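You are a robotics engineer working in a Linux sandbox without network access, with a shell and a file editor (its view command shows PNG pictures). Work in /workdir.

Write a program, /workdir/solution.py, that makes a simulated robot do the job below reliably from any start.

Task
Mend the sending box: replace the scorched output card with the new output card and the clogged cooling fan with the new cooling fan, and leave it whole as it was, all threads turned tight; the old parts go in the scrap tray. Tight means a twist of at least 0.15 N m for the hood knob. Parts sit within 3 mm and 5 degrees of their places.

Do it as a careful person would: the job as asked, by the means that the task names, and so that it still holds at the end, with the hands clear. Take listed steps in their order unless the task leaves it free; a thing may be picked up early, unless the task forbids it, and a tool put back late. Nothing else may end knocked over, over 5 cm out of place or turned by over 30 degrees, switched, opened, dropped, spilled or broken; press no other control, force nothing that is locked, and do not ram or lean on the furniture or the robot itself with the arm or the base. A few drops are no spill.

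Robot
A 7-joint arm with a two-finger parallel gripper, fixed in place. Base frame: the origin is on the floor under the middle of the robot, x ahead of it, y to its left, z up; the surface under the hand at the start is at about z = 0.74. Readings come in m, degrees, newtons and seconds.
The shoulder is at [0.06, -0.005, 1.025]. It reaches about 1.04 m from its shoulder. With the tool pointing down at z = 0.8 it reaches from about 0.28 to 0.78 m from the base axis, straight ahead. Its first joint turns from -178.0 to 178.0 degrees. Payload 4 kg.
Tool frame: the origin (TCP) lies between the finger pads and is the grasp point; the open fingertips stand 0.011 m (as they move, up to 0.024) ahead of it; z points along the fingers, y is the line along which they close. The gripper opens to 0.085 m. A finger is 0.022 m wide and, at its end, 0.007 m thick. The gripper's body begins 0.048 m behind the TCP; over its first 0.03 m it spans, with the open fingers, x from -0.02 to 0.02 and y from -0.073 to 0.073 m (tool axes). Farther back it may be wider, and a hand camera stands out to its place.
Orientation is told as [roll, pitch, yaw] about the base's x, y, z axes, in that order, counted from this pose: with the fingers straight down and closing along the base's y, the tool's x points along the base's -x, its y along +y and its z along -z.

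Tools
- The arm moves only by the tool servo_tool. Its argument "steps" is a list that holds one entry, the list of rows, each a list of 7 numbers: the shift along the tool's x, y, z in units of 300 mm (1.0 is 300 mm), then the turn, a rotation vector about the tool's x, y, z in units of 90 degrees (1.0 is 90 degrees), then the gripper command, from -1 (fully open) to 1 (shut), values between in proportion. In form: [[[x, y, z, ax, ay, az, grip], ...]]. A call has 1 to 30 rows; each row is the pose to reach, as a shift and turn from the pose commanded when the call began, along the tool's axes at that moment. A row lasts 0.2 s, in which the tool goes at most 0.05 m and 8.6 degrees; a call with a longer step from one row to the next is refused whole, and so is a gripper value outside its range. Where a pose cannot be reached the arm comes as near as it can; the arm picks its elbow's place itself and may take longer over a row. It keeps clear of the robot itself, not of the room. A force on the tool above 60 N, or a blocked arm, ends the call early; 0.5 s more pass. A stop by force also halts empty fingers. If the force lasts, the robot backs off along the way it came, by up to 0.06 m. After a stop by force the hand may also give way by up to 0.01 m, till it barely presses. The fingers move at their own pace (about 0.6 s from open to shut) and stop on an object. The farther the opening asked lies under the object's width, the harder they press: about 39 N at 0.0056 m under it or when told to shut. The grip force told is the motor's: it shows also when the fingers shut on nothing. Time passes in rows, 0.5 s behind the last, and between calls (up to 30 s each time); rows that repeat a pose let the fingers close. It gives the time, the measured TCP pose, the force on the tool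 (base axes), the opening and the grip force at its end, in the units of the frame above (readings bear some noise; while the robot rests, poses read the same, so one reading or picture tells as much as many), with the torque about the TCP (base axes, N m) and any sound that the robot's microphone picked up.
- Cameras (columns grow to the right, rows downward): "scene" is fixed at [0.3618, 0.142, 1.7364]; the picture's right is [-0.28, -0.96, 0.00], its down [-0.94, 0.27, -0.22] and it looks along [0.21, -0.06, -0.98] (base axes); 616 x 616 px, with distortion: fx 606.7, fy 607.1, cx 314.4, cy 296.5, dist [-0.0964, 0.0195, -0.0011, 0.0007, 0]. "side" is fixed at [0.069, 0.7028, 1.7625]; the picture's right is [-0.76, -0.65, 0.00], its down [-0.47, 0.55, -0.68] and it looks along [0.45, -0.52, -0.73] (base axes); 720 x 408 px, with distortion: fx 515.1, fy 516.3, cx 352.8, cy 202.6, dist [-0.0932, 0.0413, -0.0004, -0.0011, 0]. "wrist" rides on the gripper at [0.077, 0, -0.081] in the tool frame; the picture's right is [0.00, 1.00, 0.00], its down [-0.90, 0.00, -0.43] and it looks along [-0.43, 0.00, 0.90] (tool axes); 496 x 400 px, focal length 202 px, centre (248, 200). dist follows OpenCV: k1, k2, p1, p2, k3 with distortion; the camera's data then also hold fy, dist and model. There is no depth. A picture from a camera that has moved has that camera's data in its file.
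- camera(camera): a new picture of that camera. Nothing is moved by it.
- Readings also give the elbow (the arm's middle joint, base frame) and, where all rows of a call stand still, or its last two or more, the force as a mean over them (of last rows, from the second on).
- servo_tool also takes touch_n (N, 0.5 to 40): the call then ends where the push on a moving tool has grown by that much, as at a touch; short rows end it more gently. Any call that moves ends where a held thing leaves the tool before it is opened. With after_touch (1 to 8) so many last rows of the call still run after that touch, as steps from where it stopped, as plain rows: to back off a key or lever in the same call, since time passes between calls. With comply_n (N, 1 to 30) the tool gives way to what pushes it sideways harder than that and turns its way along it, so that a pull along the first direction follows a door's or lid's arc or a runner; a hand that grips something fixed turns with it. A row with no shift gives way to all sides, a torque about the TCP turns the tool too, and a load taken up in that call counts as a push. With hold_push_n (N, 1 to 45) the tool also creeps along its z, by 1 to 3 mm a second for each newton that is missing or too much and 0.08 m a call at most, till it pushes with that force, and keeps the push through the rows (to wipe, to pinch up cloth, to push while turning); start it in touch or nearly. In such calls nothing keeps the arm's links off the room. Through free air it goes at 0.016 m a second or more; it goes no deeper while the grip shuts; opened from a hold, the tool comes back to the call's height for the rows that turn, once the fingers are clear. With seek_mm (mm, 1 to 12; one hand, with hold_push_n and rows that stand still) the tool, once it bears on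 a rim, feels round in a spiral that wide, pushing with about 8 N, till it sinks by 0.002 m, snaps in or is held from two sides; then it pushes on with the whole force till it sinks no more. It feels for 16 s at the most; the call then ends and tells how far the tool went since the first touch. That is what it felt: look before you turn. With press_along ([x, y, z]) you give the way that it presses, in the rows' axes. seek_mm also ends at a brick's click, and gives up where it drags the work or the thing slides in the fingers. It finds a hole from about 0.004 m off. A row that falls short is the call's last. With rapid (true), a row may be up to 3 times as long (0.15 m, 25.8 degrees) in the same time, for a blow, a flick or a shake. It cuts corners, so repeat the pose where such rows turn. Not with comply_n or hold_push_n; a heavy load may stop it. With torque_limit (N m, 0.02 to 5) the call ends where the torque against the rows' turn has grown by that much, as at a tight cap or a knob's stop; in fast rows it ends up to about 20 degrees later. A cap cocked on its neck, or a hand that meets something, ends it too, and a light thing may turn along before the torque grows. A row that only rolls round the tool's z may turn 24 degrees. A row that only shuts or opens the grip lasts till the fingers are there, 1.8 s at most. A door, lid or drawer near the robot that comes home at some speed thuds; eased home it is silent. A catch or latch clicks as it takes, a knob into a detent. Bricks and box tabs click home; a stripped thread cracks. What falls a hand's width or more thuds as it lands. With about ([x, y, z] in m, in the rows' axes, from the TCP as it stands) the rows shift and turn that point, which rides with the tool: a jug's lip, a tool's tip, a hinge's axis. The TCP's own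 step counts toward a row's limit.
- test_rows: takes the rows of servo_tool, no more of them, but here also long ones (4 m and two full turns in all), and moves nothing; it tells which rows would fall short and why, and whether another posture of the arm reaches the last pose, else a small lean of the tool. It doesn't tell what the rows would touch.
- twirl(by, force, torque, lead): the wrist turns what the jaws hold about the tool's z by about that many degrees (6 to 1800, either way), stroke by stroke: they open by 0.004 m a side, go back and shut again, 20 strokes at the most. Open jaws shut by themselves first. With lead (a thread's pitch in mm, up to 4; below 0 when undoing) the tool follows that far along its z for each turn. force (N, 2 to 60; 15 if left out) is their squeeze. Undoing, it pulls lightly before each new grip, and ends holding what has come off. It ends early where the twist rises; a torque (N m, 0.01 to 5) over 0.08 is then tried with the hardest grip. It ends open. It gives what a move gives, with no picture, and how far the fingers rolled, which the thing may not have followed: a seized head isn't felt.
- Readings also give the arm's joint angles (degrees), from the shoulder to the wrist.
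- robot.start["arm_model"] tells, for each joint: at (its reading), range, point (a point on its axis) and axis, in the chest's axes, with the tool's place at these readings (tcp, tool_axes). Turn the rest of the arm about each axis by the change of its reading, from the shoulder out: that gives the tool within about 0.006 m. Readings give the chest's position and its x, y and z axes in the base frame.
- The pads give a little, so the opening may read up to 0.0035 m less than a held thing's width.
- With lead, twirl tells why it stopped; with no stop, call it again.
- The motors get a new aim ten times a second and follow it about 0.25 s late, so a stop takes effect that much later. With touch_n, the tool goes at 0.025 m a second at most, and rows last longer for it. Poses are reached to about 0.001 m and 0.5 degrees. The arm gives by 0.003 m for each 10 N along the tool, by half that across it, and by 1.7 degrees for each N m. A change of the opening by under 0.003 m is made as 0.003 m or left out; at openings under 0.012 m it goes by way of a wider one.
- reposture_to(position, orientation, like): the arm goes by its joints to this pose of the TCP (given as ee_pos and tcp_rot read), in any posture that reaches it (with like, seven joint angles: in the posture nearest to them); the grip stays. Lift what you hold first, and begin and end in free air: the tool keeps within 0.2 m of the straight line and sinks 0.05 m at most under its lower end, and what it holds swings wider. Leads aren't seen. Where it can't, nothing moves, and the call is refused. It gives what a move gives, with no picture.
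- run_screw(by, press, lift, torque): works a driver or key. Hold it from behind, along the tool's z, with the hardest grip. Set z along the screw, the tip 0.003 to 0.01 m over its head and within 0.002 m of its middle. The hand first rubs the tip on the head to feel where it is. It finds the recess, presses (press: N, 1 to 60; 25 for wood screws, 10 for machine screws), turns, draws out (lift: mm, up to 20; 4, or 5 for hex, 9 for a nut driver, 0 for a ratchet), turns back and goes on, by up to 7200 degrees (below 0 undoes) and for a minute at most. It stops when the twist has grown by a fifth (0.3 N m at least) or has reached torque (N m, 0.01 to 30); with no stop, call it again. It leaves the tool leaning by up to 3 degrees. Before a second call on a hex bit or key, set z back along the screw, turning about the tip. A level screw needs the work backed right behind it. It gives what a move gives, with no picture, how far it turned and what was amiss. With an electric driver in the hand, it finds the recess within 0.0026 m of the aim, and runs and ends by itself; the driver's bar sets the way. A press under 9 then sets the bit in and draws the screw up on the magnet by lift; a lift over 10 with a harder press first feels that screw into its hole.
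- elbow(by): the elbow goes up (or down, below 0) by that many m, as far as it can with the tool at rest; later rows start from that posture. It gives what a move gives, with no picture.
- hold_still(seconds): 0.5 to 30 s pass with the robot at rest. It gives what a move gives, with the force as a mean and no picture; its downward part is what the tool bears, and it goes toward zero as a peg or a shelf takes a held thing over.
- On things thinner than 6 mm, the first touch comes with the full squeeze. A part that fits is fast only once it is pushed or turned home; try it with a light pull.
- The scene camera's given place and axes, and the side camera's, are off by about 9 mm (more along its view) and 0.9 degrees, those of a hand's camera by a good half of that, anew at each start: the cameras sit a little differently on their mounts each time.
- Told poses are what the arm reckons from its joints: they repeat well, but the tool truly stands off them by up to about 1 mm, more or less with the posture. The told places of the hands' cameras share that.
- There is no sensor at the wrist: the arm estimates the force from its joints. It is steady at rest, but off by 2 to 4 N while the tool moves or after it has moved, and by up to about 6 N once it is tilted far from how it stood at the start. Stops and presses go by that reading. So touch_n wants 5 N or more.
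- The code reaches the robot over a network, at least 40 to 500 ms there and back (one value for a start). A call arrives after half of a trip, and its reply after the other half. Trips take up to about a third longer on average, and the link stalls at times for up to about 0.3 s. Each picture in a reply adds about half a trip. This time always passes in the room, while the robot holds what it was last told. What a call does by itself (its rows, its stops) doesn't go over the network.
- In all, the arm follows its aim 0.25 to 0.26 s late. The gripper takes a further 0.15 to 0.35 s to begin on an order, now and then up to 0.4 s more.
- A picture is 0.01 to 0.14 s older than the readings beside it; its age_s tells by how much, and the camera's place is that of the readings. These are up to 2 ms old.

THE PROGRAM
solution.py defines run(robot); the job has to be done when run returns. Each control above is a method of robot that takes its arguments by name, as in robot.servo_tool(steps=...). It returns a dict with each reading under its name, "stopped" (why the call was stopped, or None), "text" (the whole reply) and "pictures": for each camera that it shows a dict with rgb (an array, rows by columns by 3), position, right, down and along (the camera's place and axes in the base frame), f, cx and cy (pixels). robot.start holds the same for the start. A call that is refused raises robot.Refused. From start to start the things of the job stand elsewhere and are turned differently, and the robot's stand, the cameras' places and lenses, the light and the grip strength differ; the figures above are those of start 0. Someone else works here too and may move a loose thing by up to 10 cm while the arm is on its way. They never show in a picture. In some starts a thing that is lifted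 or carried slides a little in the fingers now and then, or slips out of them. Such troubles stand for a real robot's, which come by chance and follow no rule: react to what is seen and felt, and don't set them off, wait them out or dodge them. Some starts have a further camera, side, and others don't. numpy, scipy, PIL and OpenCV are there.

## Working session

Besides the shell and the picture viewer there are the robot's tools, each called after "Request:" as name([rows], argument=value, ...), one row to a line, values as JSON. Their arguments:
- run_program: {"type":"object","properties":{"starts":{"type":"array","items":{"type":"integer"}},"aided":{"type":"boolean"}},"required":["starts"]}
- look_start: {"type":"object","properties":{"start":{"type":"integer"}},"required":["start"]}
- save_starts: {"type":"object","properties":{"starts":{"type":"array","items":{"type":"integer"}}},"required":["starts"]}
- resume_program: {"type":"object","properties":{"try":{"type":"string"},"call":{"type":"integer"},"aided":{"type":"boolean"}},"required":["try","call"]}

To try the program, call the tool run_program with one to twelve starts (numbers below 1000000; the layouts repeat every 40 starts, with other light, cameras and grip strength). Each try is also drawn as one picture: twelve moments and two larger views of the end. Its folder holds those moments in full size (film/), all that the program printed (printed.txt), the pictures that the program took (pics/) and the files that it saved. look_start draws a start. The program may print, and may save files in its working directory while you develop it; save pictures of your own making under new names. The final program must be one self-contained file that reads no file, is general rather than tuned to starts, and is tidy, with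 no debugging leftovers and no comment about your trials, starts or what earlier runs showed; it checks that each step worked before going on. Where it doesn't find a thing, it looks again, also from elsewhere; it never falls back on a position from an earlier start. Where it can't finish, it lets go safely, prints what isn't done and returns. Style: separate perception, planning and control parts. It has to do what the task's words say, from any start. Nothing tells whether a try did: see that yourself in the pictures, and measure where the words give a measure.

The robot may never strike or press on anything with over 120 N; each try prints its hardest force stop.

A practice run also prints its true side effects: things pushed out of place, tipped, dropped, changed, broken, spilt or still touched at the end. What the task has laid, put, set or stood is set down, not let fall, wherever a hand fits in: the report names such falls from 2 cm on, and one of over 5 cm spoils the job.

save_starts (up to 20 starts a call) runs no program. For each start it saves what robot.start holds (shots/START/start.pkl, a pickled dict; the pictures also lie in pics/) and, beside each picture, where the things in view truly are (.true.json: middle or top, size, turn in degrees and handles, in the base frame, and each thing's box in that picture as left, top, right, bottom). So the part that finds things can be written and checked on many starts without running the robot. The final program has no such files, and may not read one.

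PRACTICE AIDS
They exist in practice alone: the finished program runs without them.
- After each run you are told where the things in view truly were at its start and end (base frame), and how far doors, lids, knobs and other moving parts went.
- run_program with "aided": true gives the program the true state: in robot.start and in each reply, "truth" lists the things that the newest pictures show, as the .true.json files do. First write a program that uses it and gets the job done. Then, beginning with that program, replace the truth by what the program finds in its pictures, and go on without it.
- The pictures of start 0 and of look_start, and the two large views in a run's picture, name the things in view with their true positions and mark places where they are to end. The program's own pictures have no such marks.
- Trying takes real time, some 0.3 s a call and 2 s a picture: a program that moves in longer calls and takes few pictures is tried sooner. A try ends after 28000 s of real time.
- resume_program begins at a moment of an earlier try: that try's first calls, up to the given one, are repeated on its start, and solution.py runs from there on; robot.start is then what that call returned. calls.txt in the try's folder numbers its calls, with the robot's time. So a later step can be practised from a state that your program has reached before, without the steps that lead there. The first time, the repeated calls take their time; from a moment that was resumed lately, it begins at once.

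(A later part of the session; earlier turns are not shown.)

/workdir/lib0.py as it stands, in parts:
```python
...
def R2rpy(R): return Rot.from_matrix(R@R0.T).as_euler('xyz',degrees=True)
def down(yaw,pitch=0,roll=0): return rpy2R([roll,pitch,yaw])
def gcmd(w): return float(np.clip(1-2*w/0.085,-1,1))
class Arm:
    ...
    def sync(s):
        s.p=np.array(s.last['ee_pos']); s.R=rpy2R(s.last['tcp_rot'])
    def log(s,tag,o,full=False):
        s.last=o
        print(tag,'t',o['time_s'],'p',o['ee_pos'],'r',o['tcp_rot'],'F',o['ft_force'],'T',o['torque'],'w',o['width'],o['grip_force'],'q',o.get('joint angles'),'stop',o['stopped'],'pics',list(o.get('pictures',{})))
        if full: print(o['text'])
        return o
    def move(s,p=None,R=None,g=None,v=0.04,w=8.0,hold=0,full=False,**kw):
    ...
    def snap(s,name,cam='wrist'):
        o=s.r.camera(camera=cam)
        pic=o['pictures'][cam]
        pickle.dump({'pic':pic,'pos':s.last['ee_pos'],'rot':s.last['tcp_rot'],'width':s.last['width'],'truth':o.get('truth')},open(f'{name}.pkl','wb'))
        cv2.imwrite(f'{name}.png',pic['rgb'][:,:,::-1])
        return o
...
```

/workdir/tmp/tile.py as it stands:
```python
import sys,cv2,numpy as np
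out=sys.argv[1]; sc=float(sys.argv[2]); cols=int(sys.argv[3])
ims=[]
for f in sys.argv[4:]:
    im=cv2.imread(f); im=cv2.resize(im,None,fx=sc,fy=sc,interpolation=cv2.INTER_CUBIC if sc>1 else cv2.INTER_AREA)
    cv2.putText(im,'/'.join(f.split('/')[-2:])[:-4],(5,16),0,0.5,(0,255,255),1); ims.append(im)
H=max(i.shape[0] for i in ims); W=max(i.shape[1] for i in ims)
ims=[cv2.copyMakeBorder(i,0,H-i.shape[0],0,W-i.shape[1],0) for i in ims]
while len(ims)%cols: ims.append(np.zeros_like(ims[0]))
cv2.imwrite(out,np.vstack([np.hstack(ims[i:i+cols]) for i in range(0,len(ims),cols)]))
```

```bash
cd /workdir; grep ^move runs/005_start0/printed.txt | cut -c1-140; python3 tmp/tile.py tmp/a.png 1 3 runs/005_start0/a{1,3,5,6,7,8,9,10}.png;  python3 tmp/tile.py tmp/b.png 3 1 runs/005_start0/b1.png
```

```text
move t 192.3 p [0.6244, 0.0299, 0.895] r [-0.9, -0.3, 10.0] F [-1.2, -1.8, 1.4] T [0.31, -0.3, -0.15] w 0.0281 39.0 q [-18.6, 49.7, -45.6, 7
move t 194.1 p [0.4694, -0.0502, 0.9014] r [-0.1, 0.1, 0.1] F [0.7, -1.5, 1.0] T [0.28, -0.04, -0.11] w 0.0281 39.1 q [-40.7, 33.0, -49.8, 1
move t 195.5 p [0.4694, -0.0496, 0.7803] r [-0.1, 0.2, 0.1] F [-0.2, -1.0, 0.8] T [0.24, -0.18, 0.12] w 0.0281 38.9 q [-32.7, 44.3, -38.5, 1
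move t 197.4 p [0.4703, -0.0494, 0.7665] r [-0.1, 0.2, 0.1] F [-0.5, -0.3, 0.9] T [0.13, -0.26, 0.05] w 0.0281 39.2 q [-31.7, 45.8, -37.0, 1
move t 198.7 p [0.4703, -0.0495, 0.7665] r [-0.1, 0.2, 0.1] F [-0.2, -0.5, 0.6] T [0.12, -0.27, 0.04] w 0.0502 0.1 q [-31.7, 45.8, -37.0, 11
move t 200.4 p [0.4691, -0.0504, 0.9004] r [-0.1, 0.2, 0.1] F [-0.5, -1.8, 0.2] T [0.39, -0.26, -0.13] w 0.0502 0.1 q [-41.0, 33.3, -50.4, 1
move t 202.3 p [0.6244, 0.0298, 0.8702] r [-0.2, 0.3, 0.1] F [0.4, -1.8, 0.2] T [0.25, -0.11, 0.01] w 0.0502 0.1 q [-18.1, 51.2, -43.4, 73.7
move t 205.5 p [0.6246, 0.0295, 0.8704] r [-0.1, 0.1, -89.9] F [-0.3, -1.9, -0.4] T [0.28, -0.19, -0.03] w 0.0547 0.1 q [-8.7, 45.7, -22.0, 
move t 207.1 p [0.6244, 0.0297, 0.8409] r [-0.1, 0.2, -89.8] F [0.1, -0.7, 1.7] T [0.13, -0.13, 0.04] w 0.0547 0.1 q [-8.5, 47.8, -21.4, 76.
move t 208.7 p [0.6244, 0.0298, 0.841] r [0.0, 0.2, -89.8] F [-0.4, -0.5, 1.4] T [0.24, -0.04, -0.05] w 0.03 38.9 q [-8.5, 47.7, -21.4, 76.4
move t 210.3 p [0.6241, 0.0294, 0.8609] r [0.0, 0.2, -89.8] F [0.5, -0.5, -2.7] T [0.12, -0.08, -0.17] w 0.03 38.6 q [-8.7, 46.2, -21.9, 75.
move t 212.9 p [0.6244, 0.0294, 0.9511] r [0.0, 0.2, -89.8] F [-0.1, -2.0, -2.2] T [0.43, -0.14, -0.04] w 0.03 39.0 q [-8.8, 41.2, -23.2, 67
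move t 215.3 p [0.4791, -0.2011, 0.9498] r [0.0, 0.2, -89.7] F [-0.8, -0.7, -2.8] T [0.18, -0.15, -0.09] w 0.03 38.4 q [-41.7, 28.4, -24.0, 
move t 216.5 p [0.4799, -0.2002, 0.8499] r [0.0, 0.1, -89.7] F [0.3, -1.9, -2.1] T [0.34, -0.03, 0.03] w 0.03 38.3 q [-39.6, 36.1, -21.1, 98
move t 217.9 p [0.4797, -0.2006, 0.8409] r [-0.1, 0.2, -89.7] F [0.7, -1.8, -1.1] T [0.33, 0.03, 0.03] w 0.03 39.2 q [-39.4, 37.0, -20.8, 98
move t 219.2 p [0.4798, -0.2007, 0.841] r [0.0, 0.2, -89.8] F [0.7, -1.8, 1.4] T [0.34, 0.03, 0.01] w 0.0555 0.0 q [-39.4, 37.0, -20.8, 98.8
move t 220.3 p [0.479, -0.2003, 0.9206] r [0.1, 0.1, -89.8] F [-0.3, -1.1, 0.6] T [0.04, -0.11, -0.19] w 0.0555 0.0 q [-41.3, 30.3, -23.5, 9
move t 223.3 p [0.6257, 0.0296, 0.9209] r [0.1, -0.1, -0.3] F [0.0, -1.6, 0.7] T [0.15, -0.1, 0.0] w 0.0851 0.1 q [-17.7, 47.4, -43.1, 69.8,
```

View /workdir/tmp/a.png

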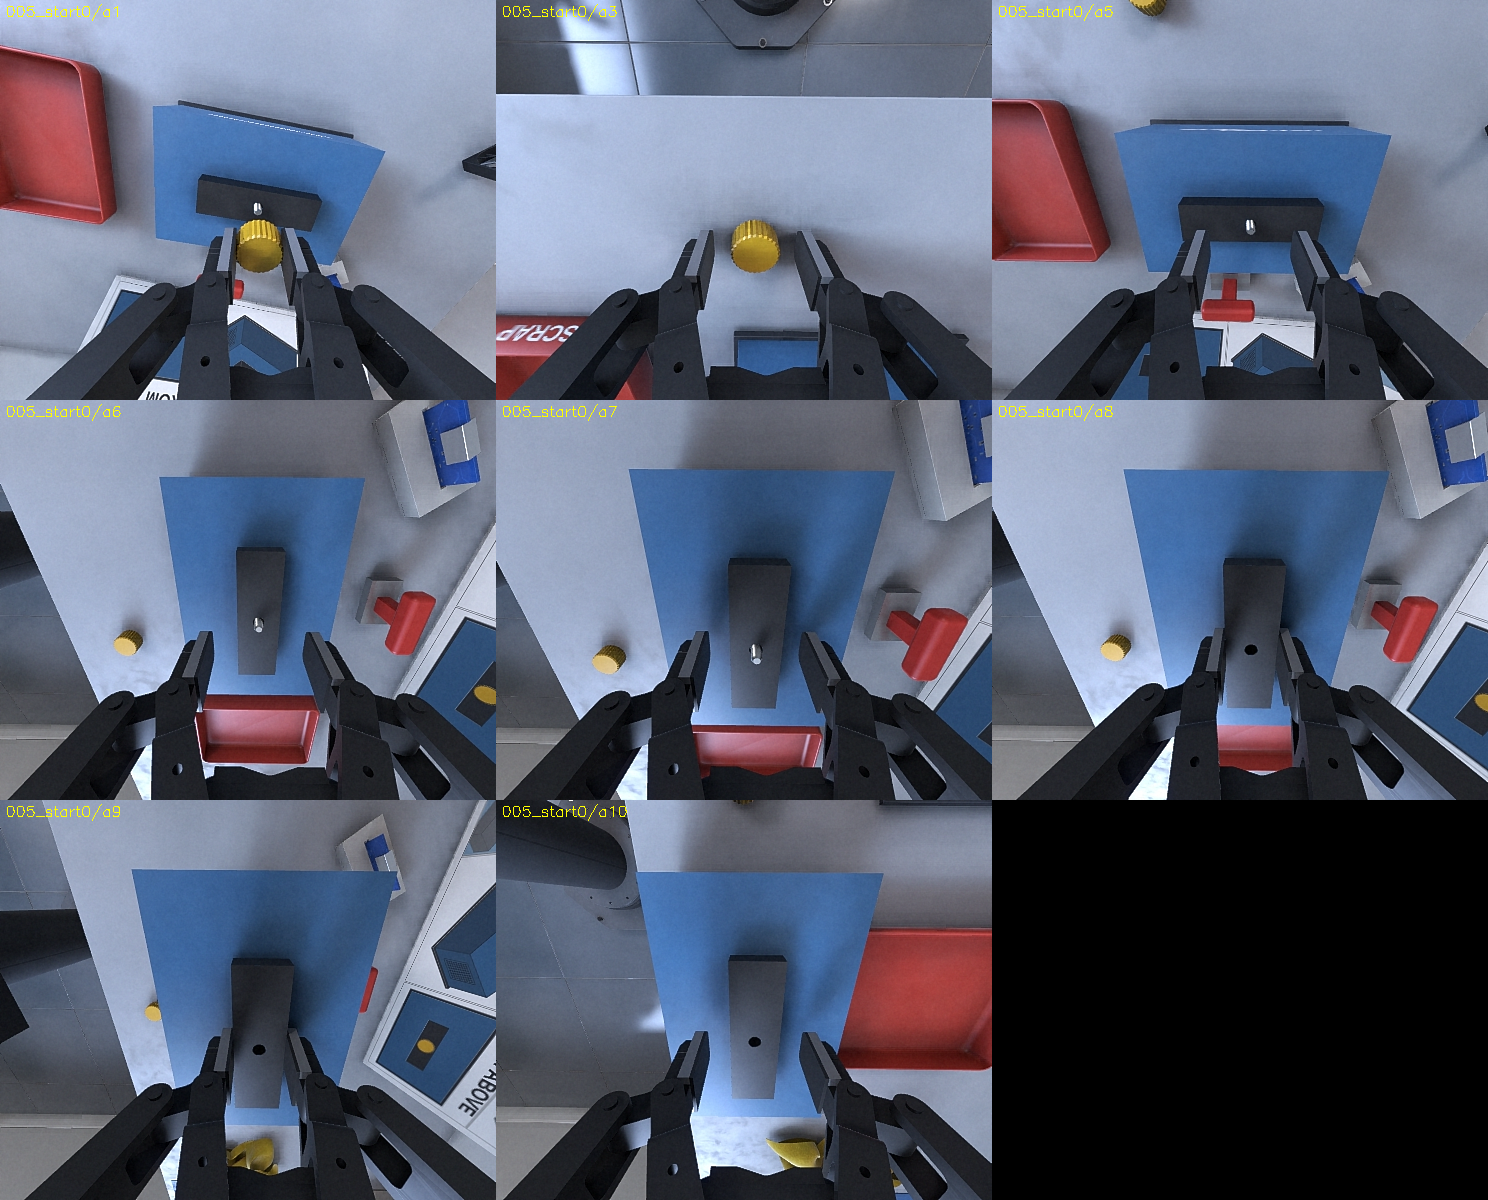

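View /workdir/tmp/b.png

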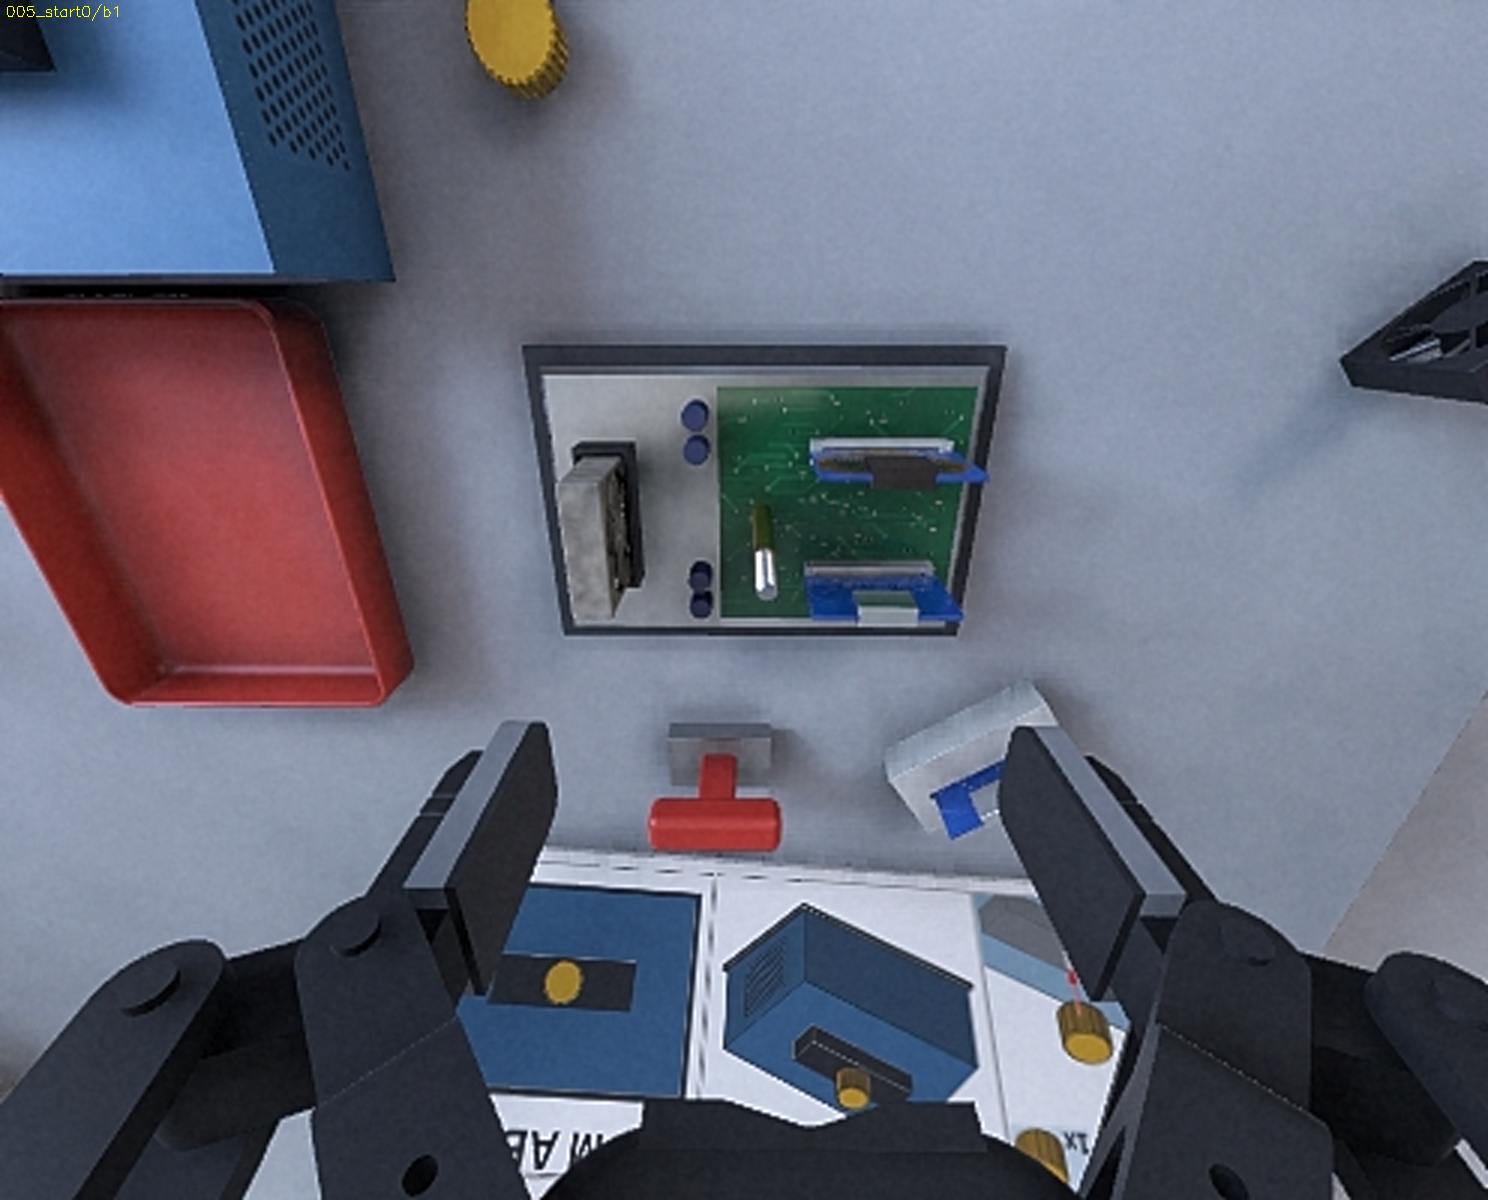

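```bash
cd /workdir; tail -4 runs/005_start0/calls.txt
cat > solution.py <<'E'
import sys; sys.path.insert(0,'/workdir')
from lib0 import *
import os
def look(a,target,yaw,tilt,dist,name):
    # camera axis passes through target; tilt = extra pitch of the tool
    R=Rot.from_euler('z',yaw,degrees=True).as_matrix()@down(0,pitch=-tilt)
    along=R@np.array([-0.43,0,0.9]); cam=np.array(target)-along*dist
    p=cam-R@np.array([0.077,0,-0.081])
    print(name,p)
    return p,R
def run(robot):
    a=Arm(robot)
    def go(target,yaw,tilt,dist,name):
        p,R=look(a,target,yaw,tilt,dist,name)
        up=p.copy(); up[2]=max(0.95,p[2])
        a.move([a.p[0],a.p[1],max(0.95,a.p[2])])
        o=robot.reposture_to(position=[float(x) for x in up],orientation=[float(x) for x in R2rpy(R)]); a.log('repo',o); a.sync()
        a.move(p,R); a.snap(name)
    go([0.61,0.06,0.78],0,25,0.19,'c1')
    go([0.625,-0.03,0.78],-90,25,0.21,'c2')
    go([0.625,-0.03,0.78],90,25,0.18,'c3')
    go([0.625,0.07,0.78],180,20,0.19,'c4')
    go([0.554,0.281,0.765],44,25,0.17,'c5')
    go([0.554,0.281,0.765],224,25,0.17,'c6')
    go([0.758,0.144,0.775],34,20,0.17,'c7')
    go([0.758,0.144,0.775],214,0,0.17,'c8')
    go([0.42,-0.2,0.78],0,30,0.22,'c9')
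E
```

```text
35 220.3 s servo_tool
36 223.3 s servo_tool
37 223.4 s camera
38 223.6 s camera
```

```bash
cd /workdir; python3 - <<'E'
s=open('solution.py').read()
s=s.replace("""        o=robot.reposture_to(position=[float(x) for x in up],orientation=[float(x) for x in R2rpy(R)]); a.log('repo',o); a.sync()
""","""        try: o=robot.reposture_to(position=[float(x) for x in up],orientation=[float(x) for x in R2rpy(R)]); a.log('repo',o); a.sync()
        except robot.Refused as e: print('refused',e); return
""").replace("go([0.42,-0.2,0.78],0,30,0.22,'c9')","go([0.42,-0.2,0.78],-25,20,0.22,'c9')")
open('solution.py','w').write(s)
E
```

```text
(no output)
```

Request:
resume_program(try="005_start0", call=36, aided=false)

```text
start 0: the program ran to its end; ended at 268 s after 30 calls; force stops 0; side effects: none; picture: runs/006_start0/film.png
truly, at the start (base frame, m): cooling fan middle [0.554, 0.281, 0.765], turned 44.0 degrees; sending box hood middle [0.625, 0.03, 0.787], turned -90.0 degrees; output card middle [0.758, 0.144, 0.766], turned -56.0 degrees; hood knob middle [0.625, 0.03, 0.835], turned -90.0 degrees; scrap tray top [0.63, -0.205, 0.744], turned -90.0 degrees; scrap tray middle [0.63, -0.205, 0.755], turned -90.0 degrees; sending box middle [0.625, 0.03, 0.788], turned -90.0 degrees
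truly, at the end (base frame, m): cooling fan middle [0.554, 0.281, 0.765], turned 44.0 degrees; sending box hood middle [0.48, -0.2, 0.78], turned -90.0 degrees; output card middle [0.651, 0.076, 0.779], turned -90.0 degrees; output card middle [0.758, 0.144, 0.766], turned -56.0 degrees; hood knob middle [0.47, -0.05, 0.748], turned -90.0 degrees; scorched output card middle [0.599, 0.076, 0.779], turned -90.0 degrees; clogged cooling fan middle [0.625, -0.032, 0.78], turned -90.0 degrees; scrap tray top [0.63, -0.205, 0.744], turned -90.0 degrees; scrap tray middle [0.63, -0.205, 0.755], turned -90.0 degrees; sending box middle [0.625, 0.03, 0.788], turned -90.0 degrees; cloth middle [0.612, -0.47, 0.762], its own corners [[0.505, -0.424, 0.745], [0.556, -0.494, 0.741], [0.656, -0.557, 0.741], [0.617, -0.411, 0.742]], 23% lying open; module puller middle [0.76, 0.01, 0.772], turned 180.0 degrees
[0.6248, -0.0639, 0.9499] r [0.1, -24.9, 89.9] F [-0.1, -2.8, 0.0] T [0.42, -0.06, 0.0] w 0.0851 0.1 q [-9.9, 45.5, 19.8, 62.6, -36.3, 86.8, -58.3] stop None pics []
refused it found no way there; nothing moved
c5 [0.53465414 0.26231792 0.83190237]
move t 247.6 p [0.625, -0.064, 0.95] r [0.1, -25.0, 90.0] F [-0.2, -2.4, 1.2] T [0.27, -0.15, 0.0] w 0.0851 0.0 q [-10.0, 45.5, 19.7, 62.5, -36.3, 86.9, -58.2] stop None pics []
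repo t 251.6 p [0.5346, 0.2626, 0.9503] r [-0.1, -25.0, 44.0] F [0.0, -1.5, -0.1] T [0.3, -0.24, 0.12] w 0.0851 0.1 q [54.7, 26.3, 43.1, 104.1, -45.7, 41.0, -122.9] stop None pics []
move t 252.8 p [0.5349, 0.2618, 0.8316] r [-0.1, -25.0, 44.1] F [0.3, -0.9, 0.6] T [0.09, -0.04, 0.08] w 0.0851 0.0 q [43.1, 36.5, 27.5, 111.6, -69.0, 26.0, -98.3] stop None pics []
c6 [0.57334586 0.29968208 0.83190237]
move t 254.2 p [0.5343, 0.2614, 0.9501] r [-0.1, -25.0, 44.0] F [0.0, -1.9, 0.0] T [0.34, -0.03, 0.07] w 0.0851 0.0 q [54.5, 26.2, 42.9, 104.3, -45.6, 40.9, -122.7] stop None pics []
refused it found no way there; nothing moved
c7 [0.74062283 0.13227895 0.84399175]
move t 255.1 p [0.5343, 0.2617, 0.9496] r [-0.1, -24.9, 44.0] F [0.0, -1.9, 0.0] T [0.34, -0.02, 0.07] w 0.0851 0.1 q [54.4, 26.3, 42.9, 104.2, -45.7, 40.9, -122.7] stop None pics []
repo t 257.9 p [0.7403, 0.1321, 0.95] r [0.0, -19.9, 34.0] F [-0.6, -1.2, -0.1] T [0.27, -0.15, 0.02] w 0.0851 0.1 q [19.6, 45.9, 27.8, 61.8, -34.3, 61.8, -135.5] stop None pics []
move t 259.1 p [0.7417, 0.1329, 0.8445] r [-0.1, -19.9, 34.0] F [-0.5, -1.1, 0.6] T [0.25, -0.2, -0.03] w 0.0851 0.1 q [18.7, 52.0, 24.1, 69.7, -38.5, 48.5, -129.2] stop None pics []
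c8 [0.75476675 0.14181915 0.847     ]
move t 261.3 p [0.7409, 0.1325, 0.9491] r [-0.1, -19.9, 34.0] F [-0.2, -2.2, 1.1] T [0.49, 0.0, 0.05] w 0.0851 0.1 q [19.6, 46.0, 27.7, 61.8, -34.3, 61.7, -135.5] stop None pics []
refused it found no way there; nothing moved
c9 [ 0.36874381 -0.17609885  0.88392448]
move t 262.9 p [0.7409, 0.1324, 0.9502] r [-0.1, -19.9, 34.0] F [-0.5, -2.3, 1.2] T [0.42, -0.15, 0.01] w 0.0851 0.1 q [19.6, 45.9, 27.8, 61.7, -34.2, 61.8, -135.6] stop None pics []
repo t 266.9 p [0.3685, -0.1764, 0.9497] r [0.3, -19.8, -25.0] F [0.4, -0.7, 0.2] T [0.13, -0.06, 0.04] w 0.0851 0.1 q [53.0, 10.8, 97.7, 130.6, -30.3, 35.3, -139.4] stop None pics []
move t 268.1 p [0.3688, -0.1757, 0.8845] r [-0.3, -20.3, -24.8] F [0.2, -1.9, 0.6] T [0.26, -0.05, 0.09] w 0.0851 0.1 q [21.3, 17.0, 65.1, 138.0, -56.9, 24.6, -114.0] stop None pics []
```

```bash
cd /workdir; ls runs/006_start0/*.png; cat > tmp/crop.py <<'E'
import sys,cv2,numpy as np
out=sys.argv[1]; sc=float(sys.argv[2]); cols=int(sys.argv[3]); x0,y0,x1,y1=map(int,sys.argv[4].split(','))
ims=[]
for f in sys.argv[5:]:
    im=cv2.imread(f)[y0:y1,x0:x1]; im=cv2.resize(im,None,fx=sc,fy=sc,interpolation=cv2.INTER_CUBIC if sc>1 else cv2.INTER_AREA)
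    cv2.putText(im,'/'.join(f.split('/')[-2:])[:-4],(5,16),0,0.5,(0,255,255),1); ims.append(im)
while len(ims)%cols: ims.append(np.zeros_like(ims[0]))
cv2.imwrite(out,np.vstack([np.hstack(ims[i:i+cols]) for i in range(0,len(ims),cols)]))
E
python3 tmp/crop.py tmp/a.png 2.5 3 128,110,388,290 runs/006_start0/c?.png
```

```text
runs/006_start0/c1.png
runs/006_start0/c2.png
runs/006_start0/c3.png
runs/006_start0/c5.png
runs/006_start0/c7.png
runs/006_start0/c9.png
runs/006_start0/film.png
```

View /workdir/tmp/a.png

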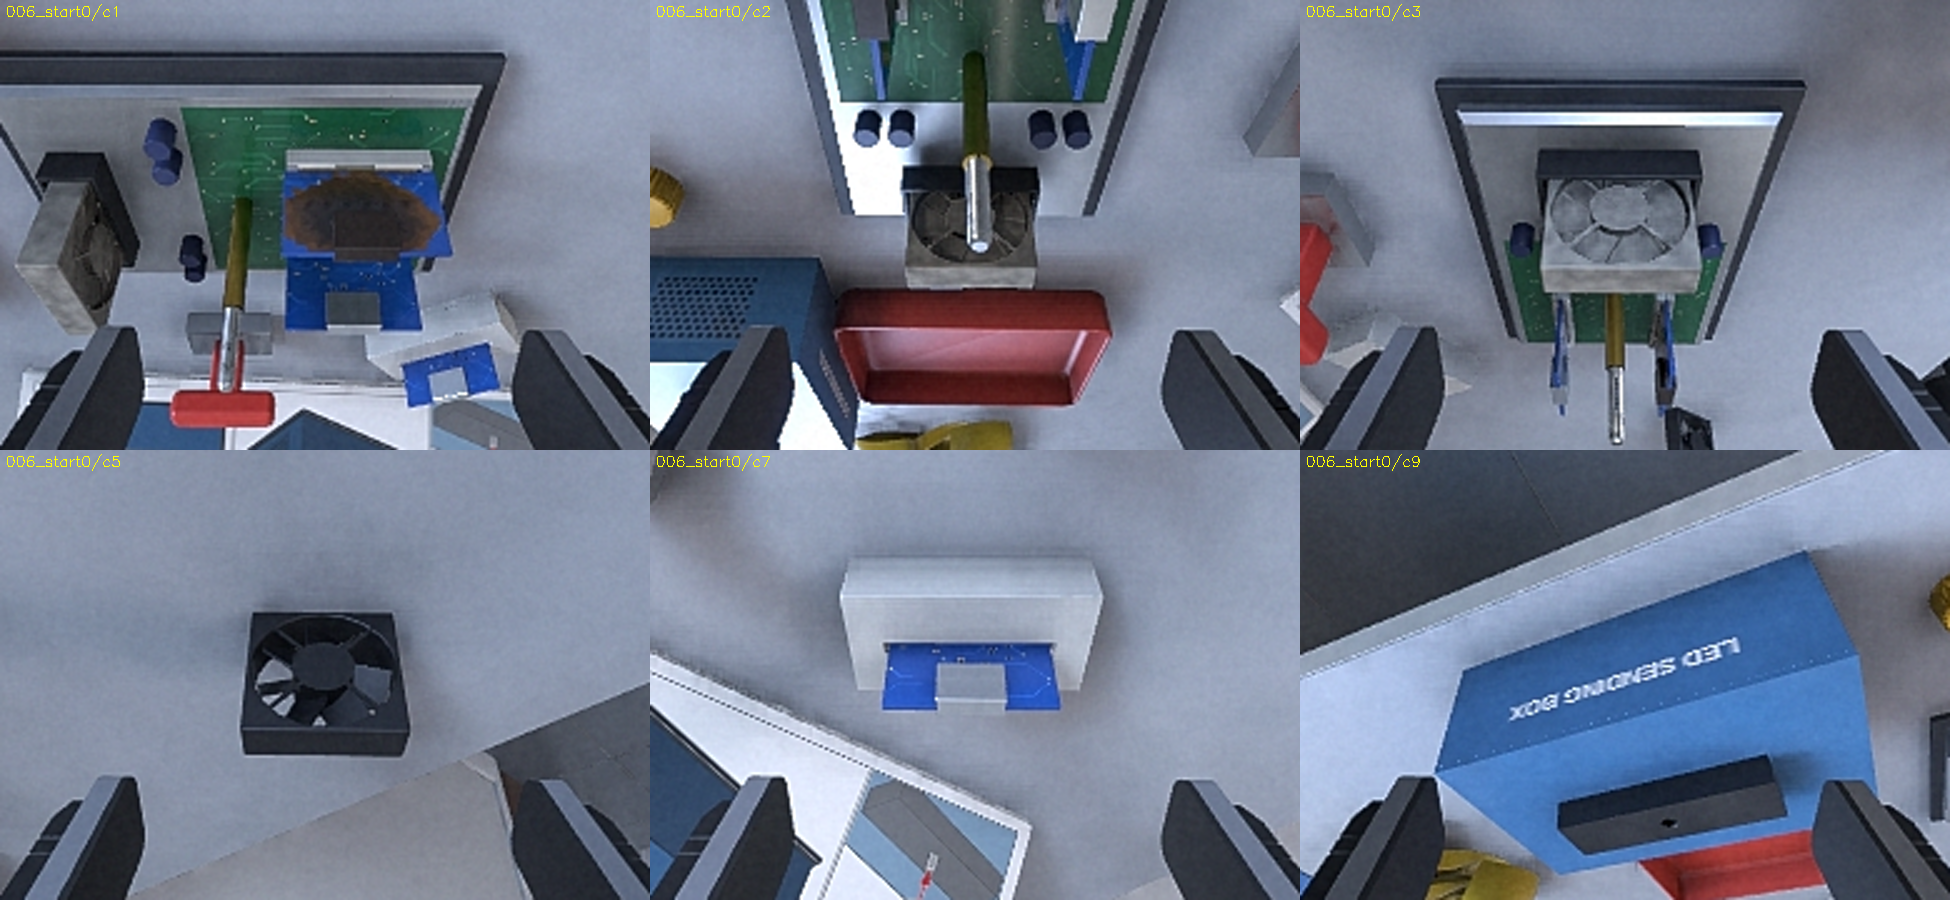

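```bash
cd /workdir; python3 - <<'E'
import cv2,numpy as np
ims=[]
for f,g in [('c2',0.6),('c3',1.0),('c5',0.5)]:
    im=cv2.imread(f'runs/006_start0/{f}.png')[160:245,215:300]
    im=(255*(im/255.)**g).astype(np.uint8)
    ims.append(cv2.resize(im,None,fx=7,fy=7,interpolation=cv2.INTER_CUBIC)[::-1,::-1])
cv2.imwrite('tmp/a.png',np.hstack(ims))
E
```

```text
(no output)
```

View /workdir/tmp/a.png

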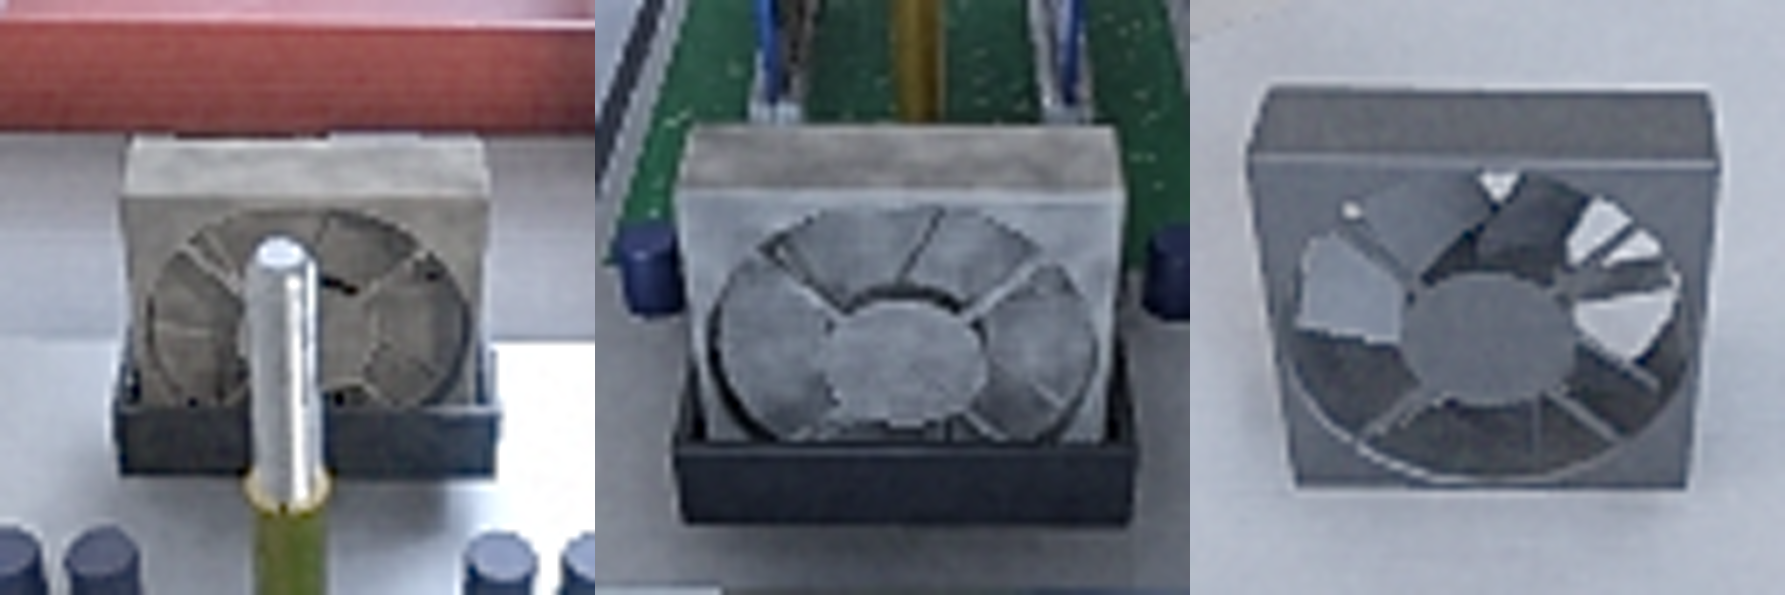

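```bash
cd /workdir
cat > solution.py <<'E'
import sys; sys.path.insert(0,'/workdir')
from lib0 import *
import os
def show(o,*names):
    for x in o['truth']:
        if any(n in x['name'] for n in names): print('   ',x['name'],x.get('centre'),x.get('yaw'),x.get('tilt'),x.get('foot_top_z'))
def run(robot):
    a=Arm(robot)
    a.move([0.599,0.076,0.87],down(-90),g=gcmd(0.025)); a.snap('d1')
    a.move([0.599,0.076,0.811],v=0.01,touch_n=8); a.snap('d2')
    a.move(g=1,hold=2); 
    for z in (0.813,0.815,0.817,0.819,0.821,0.824,0.83):
        a.move([0.599,0.076,z],v=0.001,hold=2,full=False)
        if 'sound' in a.last['text']: print(a.last['text'][-200:])
    a.move([0.599,0.076,0.88],v=0.01); show(a.snap('d3'),'card','sending box'); a.snap('d3s','side')
    a.move([0.63,-0.24,0.88]); 
    a.move([0.63,-0.24,0.83]); 
    a.move([0.63,-0.24,0.78],v=0.004,touch_n=6); 
    a.move(g=gcmd(0.03),hold=2); show(a.snap('d4'),'card')
    a.move([0.63,-0.24,0.88]); 
    a.move([0.625,-0.032,0.87],down(-90),g=gcmd(0.07)); a.snap('d5')
    a.move([0.625,-0.032,0.805],v=0.01,touch_n=8); a.snap('d6')
    a.move(g=1,hold=2); 
    for z in (0.807,0.809,0.811,0.813,0.815,0.818,0.825):
        a.move([0.625,-0.032,z],v=0.001,hold=2,full=False)
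        if 'sound' in a.last['text']: print(a.last['text'][-200:])
    a.move([0.625,-0.032,0.87],v=0.01); show(a.snap('d7'),'fan','sending box')
    a.move([0.63,-0.18,0.87]); 
    a.move([0.63,-0.18,0.81]); 
    a.move([0.63,-0.18,0.78],v=0.004,touch_n=6); 
    a.move(g=gcmd(0.07),hold=2); show(a.snap('d8'),'fan')
    a.move([0.63,-0.18,0.88]); 
    a.move([0.599,0.01,0.86],g=-1); a.snap('d9')
    a.move([0.625,-0.07,0.80]); a.snap('d10')
    a.move([0.625,-0.07,0.88]);
E
```

```text
(no output)
```

Request:
resume_program(try="005_start0", call=36, aided=true)

```text
start 0: the program ran to its end; ended at 291 s after 46 calls; force stops 0; side effects: none; picture: runs/007_start0/film.png
truly, at the start (base frame, m): cooling fan middle [0.554, 0.281, 0.765], turned 44.0 degrees; sending box hood middle [0.625, 0.03, 0.787], turned -90.0 degrees; output card middle [0.758, 0.144, 0.766], turned -56.0 degrees; hood knob middle [0.625, 0.03, 0.835], turned -90.0 degrees; scrap tray top [0.63, -0.205, 0.744], turned -90.0 degrees; scrap tray middle [0.63, -0.205, 0.755], turned -90.0 degrees; sending box middle [0.625, 0.03, 0.788], turned -90.0 degrees
truly, at the end (base frame, m): cooling fan middle [0.554, 0.281, 0.765], turned 44.0 degrees; sending box hood middle [0.48, -0.2, 0.78], turned -90.0 degrees; output card middle [0.651, 0.076, 0.779], turned -90.0 degrees; output card middle [0.758, 0.144, 0.766], turned -56.0 degrees; hood knob middle [0.47, -0.05, 0.748], turned -90.0 degrees; scorched output card middle [0.665, -0.233, 0.747], turned -5.0 degrees; clogged cooling fan middle [0.631, -0.18, 0.769], turned -90.0 degrees; scrap tray top [0.63, -0.205, 0.744], turned -90.0 degrees; sending box middle [0.625, 0.03, 0.788], turned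 -90.0 degrees; scrap tray middle [0.63, -0.205, 0.755], turned -90.0 degrees; module puller middle [0.76, 0.01, 0.772], turned 180.0 degrees; spares holder middle [0.758, 0.144, 0.751], turned -56.0 degrees; sending box leaflet middle [0.942, 0.049, 0.873], turned -95.0 degrees; cloth middle [0.612, -0.47, 0.762], its own corners [[0.505, -0.424, 0.745], [0.556, -0.494, 0.741], [0.656, -0.557, 0.741], [0.617, -0.411, 0.742]], 23% lying open
0 0 [0.74, 0.82]
    clogged cooling fan [0.625, -0.032, 0.845] -90.0 0 [0.819, 0.87]
    sending box [0.625, 0.03, 0.788] -90.0 0 [0.74, 0.836]
    sending box leaflet [0.942, 0.049, 0.873] -95.0 0 [0.74, 1.005]
move t 278.7 p [0.6301, -0.1798, 0.8704] r [0.3, 0.2, -90.0] F [0.1, -0.8, 0.5] T [0.22, -0.07, -0.04] w 0.0502 38.5 q [-27.4, 49.4, -20.4, 66.2, 16.5, 66.9, 97.2] stop None pics []
move t 279.7 p [0.6302, -0.1807, 0.8104] r [0.8, -0.1, -90.0] F [-0.2, -2.6, 1.3] T [0.36, -0.17, -0.31] w 0.0502 38.5 q [-27.2, 53.1, -19.3, 70.5, 17.9, 58.4, 95.9] stop None pics []
move t 281.7 p [0.6306, -0.18, 0.7937] r [0.3, 0.1, -90.0] F [-0.2, -1.2, 1.4] T [0.17, -0.11, 0.02] w 0.0502 39.3 q [-26.9, 54.8, -19.0, 70.3, 18.2, 57.5, 95.7] stop stopped in row 7: the force on the tool changed by as much as was asked; the commanded pose now lies on the row's line, as far along as the tool got pics []
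time_s: 281.7
ee_pos: [0.6306, -0.18, 0.7937]
tcp_rot: [0.3, 0.1, -90.0]
ft_force: [-0.2, -1.2, 1.4]
torque: [0.17, -0.11, 0.02]
width: 0.0502
grip_force: 39.3
joint angles: [-26.9, 54.8, -19.0, 70.3, 18.2, 57.5, 95.7]
elbow: [0.3631, -0.1598, 1.269]
joints allow a turn about the tool's z of: [320.0, -100.0]
chest position: [-0.0001, -0.0002, 1.0247]
chest axes: [[1.0, 0.0, 0.0], [0.0, 1.0, 0.0], [0.0, 0.0, 1.0]]
stopped in row 7: the force on the tool changed by as much as was asked; the commanded pose now lies on the row's line, as far along as the tool got
move t 283.5 p [0.6307, -0.18, 0.7937] r [0.3, 0.1, -90.0] F [-0.2, -1.1, 1.2] T [0.17, -0.13, 0.02] w 0.0707 0.1 q [-26.9, 54.8, -19.0, 70.3, 18.2, 57.5, 95.7] stop None pics []
    cooling fan [0.554, 0.281, 0.765] 44.0 0 [0.74, 0.79]
    clogged cooling fan [0.631, -0.18, 0.769] -90.0 0 [0.744, 0.794]
move t 284.9 p [0.6298, -0.1803, 0.8802] r [0.3, 0.1, -90.0] F [-0.1, -1.9, 0.7] T [0.34, -0.13, -0.1] w 0.0707 0.1 q [-27.4, 48.7, -20.5, 65.7, 16.4, 68.0, 97.3] stop None pics []
move t 287.3 p [0.5993, 0.0092, 0.8596] r [0.3, 0.1, -90.0] F [-0.3, -1.6, -0.1] T [0.3, -0.2, -0.11] w 0.0851 0.0 q [-10.8, 42.9, -20.4, 82.0, 16.2, 57.6, 76.7] stop None pics []
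move t 289.4 p [0.624, -0.0688, 0.8001] r [0.3, 0.1, -90.0] F [-0.5, -1.0, -0.6] T [0.18, -0.24, -0.02] w 0.0851 0.0 q [-17.3, 50.9, -19.1, 78.0, 18.2, 53.8, 84.0] stop None pics []
move t 291.4 p [0.6243, -0.0699, 0.8792] r [0.3, 0.1, -90.0] F [-0.1, -1.5, 0.9] T [0.14, -0.11, -0.08] w 0.0851 0.1 q [-18.1, 45.1, -20.9, 73.5, 16.2, 64.0, 85.8] stop None pics []
```

```bash
cd /workdir; cat > tmp/pr.sh <<'E'
#!/bin/bash
cat $1/printed.txt | grep -v -E '^(chest|elbow|joint angles|time_s|ee_pos|tcp_rot|ft_force|torque|width|grip_force)' | sed -e 's/ q \[[^]]*\]//' -e 's/ pics \[\]//' -e 's/ stop None//' | cut -c1-${2:-200}
E
chmod +x tmp/pr.sh; tmp/pr.sh runs/007_start0
```

```text
move t 227.0 p [0.599, 0.075, 0.87] r [-0.3, -0.2, -90.1] F [0.3, -1.1, 0.2] T [0.2, -0.07, -0.01] w 0.0247 0.0
move t 230.2 p [0.599, 0.0753, 0.8105] r [-0.4, -0.2, -89.9] F [-0.2, -0.7, 0.9] T [0.14, -0.2, 0.05] w 0.0247 0.1
move t 232.1 p [0.5991, 0.0753, 0.8109] r [-0.3, -0.1, -89.9] F [-0.4, -0.9, 1.3] T [0.16, -0.25, 0.03] w 0.008 38.9
move t 233.5 p [0.5991, 0.0753, 0.8109] r [-0.3, -0.1, -89.9] F [0.4, -0.7, -4.3] T [0.17, -0.29, 0.02] w 0.008 38.6
move t 235.2 p [0.5989, 0.0753, 0.8122] r [-0.4, -0.2, -89.9] F [-1.2, -1.1, -7.6] T [0.22, -0.14, -0.05] w 0.008 38.5
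move t 236.8 p [0.5987, 0.0754, 0.8179] r [-0.4, -0.1, -89.9] F [-1.2, -1.5, 0.6] T [0.29, 0.02, -0.17] w 0.008 38.8
move t 238.4 p [0.5991, 0.0752, 0.8187] r [-0.3, -0.2, -89.9] F [0.5, -1.1, 0.2] T [0.25, -0.02, -0.17] w 0.008 38.6
move t 240.0 p [0.5989, 0.0753, 0.8207] r [-0.3, -0.1, -89.9] F [-0.1, -1.4, 0.0] T [0.28, -0.07, -0.23] w 0.008 39.1
move t 241.8 p [0.5986, 0.0752, 0.8241] r [-0.3, -0.1, -89.9] F [-0.2, -0.8, -0.4] T [0.19, -0.02, -0.13] w 0.008 38.4
move t 244.2 p [0.5988, 0.0753, 0.83] r [-0.3, -0.1, -89.9] F [0.5, -1.0, 0.3] T [0.14, 0.08, -0.16] w 0.008 38.6
move t 246.1 p [0.5986, 0.0751, 0.8804] r [-0.3, -0.1, -89.9] F [-0.1, -1.7, 0.0] T [0.36, -0.16, -0.21] w 0.008 39.0
    sending box hood [0.48, -0.2, 0.78] -90.0 0 [0.74, 0.82]
    output card [0.651, 0.076, 0.779] -90.0 0 [0.756, 0.801]
    output card [0.758, 0.144, 0.766] -56.0 1 [0.744, 0.789]
    scorched output card [0.599, 0.076, 0.848] -90.0 0 [0.826, 0.871]
    sending box [0.625, 0.03, 0.788] -90.0 0 [0.74, 0.836]
    sending box leaflet [0.942, 0.049, 0.873] -95.0 0 [0.74, 1.005]
move t 249.4 p [0.6295, -0.2396, 0.8799] r [-0.3, -0.2, -89.9] F [0.8, -1.4, 1.4] T [0.16, -0.03, -0.11] w 0.008 38.5
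move t 251.2 p [0.6294, -0.2406, 0.8303] r [-0.3, -0.1, -89.9] F [-0.6, -0.5, 0.7] T [0.18, -0.09, 0.07] w 0.008 39.2
move t 252.9 p [0.6298, -0.2409, 0.8178] r [-0.3, -0.1, -89.9] F [0.0, -0.5, 1.3] T [0.13, -0.08, -0.03] w 0.008 38.7 stop stopped in row 6: the force on the tool changed by as much as was asked; the 
joints allow a turn about the tool's z of: [320.0, -90.0]
stopped in row 6: the force on the tool changed by as much as was asked; the commanded pose now lies on the row's line, as far along as the tool got
move t 254.5 p [0.6298, -0.2409, 0.8177] r [-0.3, -0.1, -89.9] F [0.1, -0.7, 0.8] T [0.14, -0.09, -0.03] w 0.0296 0.0
    output card [0.651, 0.076, 0.779] -90.0 0 [0.756, 0.801]
    output card [0.758, 0.144, 0.766] -56.0 1 [0.744, 0.789]
    scorched output card [0.629, -0.205, 0.772] 3.0 90 [0.744, 0.8]
move t 255.7 p [0.6293, -0.2398, 0.8802] r [-0.3, -0.2, -89.9] F [0.2, -1.5, 0.4] T [0.26, -0.03, 0.01] w 0.0296 0.0
move t 257.5 p [0.6251, -0.0319, 0.8704] r [-0.1, 0.0, -90.1] F [-0.4, -1.4, 0.5] T [0.28, -0.08, 0.03] w 0.0695 0.0
move t 260.9 p [0.6248, -0.0317, 0.8046] r [0.2, 0.1, -90.0] F [-0.1, -1.2, 1.4] T [0.22, -0.14, -0.11] w 0.0695 0.1
move t 263.2 p [0.6253, -0.032, 0.8055] r [0.3, 0.1, -90.0] F [0.0, -1.7, 1.2] T [0.27, -0.17, -0.21] w 0.0502 39.1
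move t 264.8 p [0.6252, -0.0318, 0.807] r [0.3, 0.1, -90.0] F [-0.6, -1.0, 0.0] T [0.2, -0.19, -0.04] w 0.0502 38.9
move t 266.4 p [0.6249, -0.0317, 0.8089] r [0.3, 0.1, -90.0] F [0.2, -1.8, 0.3] T [0.38, -0.04, -0.14] w 0.0502 38.7
move t 268.1 p [0.6255, -0.0322, 0.8114] r [0.3, 0.1, -90.0] F [0.3, -2.1, -0.8] T [0.29, 0.0, -0.11] w 0.0502 38.8
move t 269.5 p [0.6252, -0.0319, 0.8132] r [0.3, 0.1, -90.0] F [0.7, -1.4, -0.2] T [0.32, 0.09, -0.12] w 0.0502 39.3
move t 271.1 p [0.6254, -0.0321, 0.8152] r [0.3, 0.1, -90.0] F [0.2, -1.5, -0.2] T [0.18, -0.14, -0.18] w 0.0502 38.6
move t 272.9 p [0.6252, -0.0321, 0.8177] r [0.3, 0.1, -90.0] F [0.4, -1.4, 0.9] T [0.23, -0.1, -0.13] w 0.0502 39.6
move t 275.5 p [0.6251, -0.0322, 0.8252] r [0.3, 0.1, -90.0] F [-0.1, -1.8, 0.3] T [0.2, -0.04, -0.19] w 0.0502 39.4
move t 277.1 p [0.6252, -0.0317, 0.8703] r [0.3, 0.1, -90.0] F [-0.2, -1.6, -0.7] T [0.35, -0.07, -0.28] w 0.0502 38.4
    cooling fan [0.554, 0.281, 0.765] 44.0 0 [0.74, 0.79]
    sending box hood [0.48, -0.2, 0.78] -90.0 0 [0.74, 0.82]
    clogged cooling fan [0.625, -0.032, 0.845] -90.0 0 [0.819, 0.87]
    sending box [0.625, 0.03, 0.788] -90.0 0 [0.74, 0.836]
    sending box leaflet [0.942, 0.049, 0.873] -95.0 0 [0.74, 1.005]
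move t 278.7 p [0.6301, -0.1798, 0.8704] r [0.3, 0.2, -90.0] F [0.1, -0.8, 0.5] T [0.22, -0.07, -0.04] w 0.0502 38.5
move t 279.7 p [0.6302, -0.1807, 0.8104] r [0.8, -0.1, -90.0] F [-0.2, -2.6, 1.3] T [0.36, -0.17, -0.31] w 0.0502 38.5
move t 281.7 p [0.6306, -0.18, 0.7937] r [0.3, 0.1, -90.0] F [-0.2, -1.2, 1.4] T [0.17, -0.11, 0.02] w 0.0502 39.3 stop stopped in row 7: the force on the tool changed by as much as was asked; the com
joints allow a turn about the tool's z of: [320.0, -100.0]
stopped in row 7: the force on the tool changed by as much as was asked; the commanded pose now lies on the row's line, as far along as the tool got
move t 283.5 p [0.6307, -0.18, 0.7937] r [0.3, 0.1, -90.0] F [-0.2, -1.1, 1.2] T [0.17, -0.13, 0.02] w 0.0707 0.1
    cooling fan [0.554, 0.281, 0.765] 44.0 0 [0.74, 0.79]
    clogged cooling fan [0.631, -0.18, 0.769] -90.0 0 [0.744, 0.794]
move t 284.9 p [0.6298, -0.1803, 0.8802] r [0.3, 0.1, -90.0] F [-0.1, -1.9, 0.7] T [0.34, -0.13, -0.1] w 0.0707 0.1
move t 287.3 p [0.5993, 0.0092, 0.8596] r [0.3, 0.1, -90.0] F [-0.3, -1.6, -0.1] T [0.3, -0.2, -0.11] w 0.0851 0.0
move t 289.4 p [0.624, -0.0688, 0.8001] r [0.3, 0.1, -90.0] F [-0.5, -1.0, -0.6] T [0.18, -0.24, -0.02] w 0.0851 0.0
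move t 291.4 p [0.6243, -0.0699, 0.8792] r [0.3, 0.1, -90.0] F [-0.1, -1.5, 0.9] T [0.14, -0.11, -0.08] w 0.0851 0.1
```

```bash
cd /workdir; python3 tmp/crop.py tmp/a.png 2.5 3 128,110,388,310 runs/007_start0/d{1,2,3,6,9,10}.png; python3 - <<'E'
import cv2
im=cv2.imread('/workdir/runs/007_start0/d3s.png'); print(im.shape)
cv2.imwrite('/workdir/tmp/b.png',cv2.resize(im[130:280,290:440],None,fx=5,fy=5,interpolation=cv2.INTER_CUBIC))
E
```

```text
(408, 720, 3)
```

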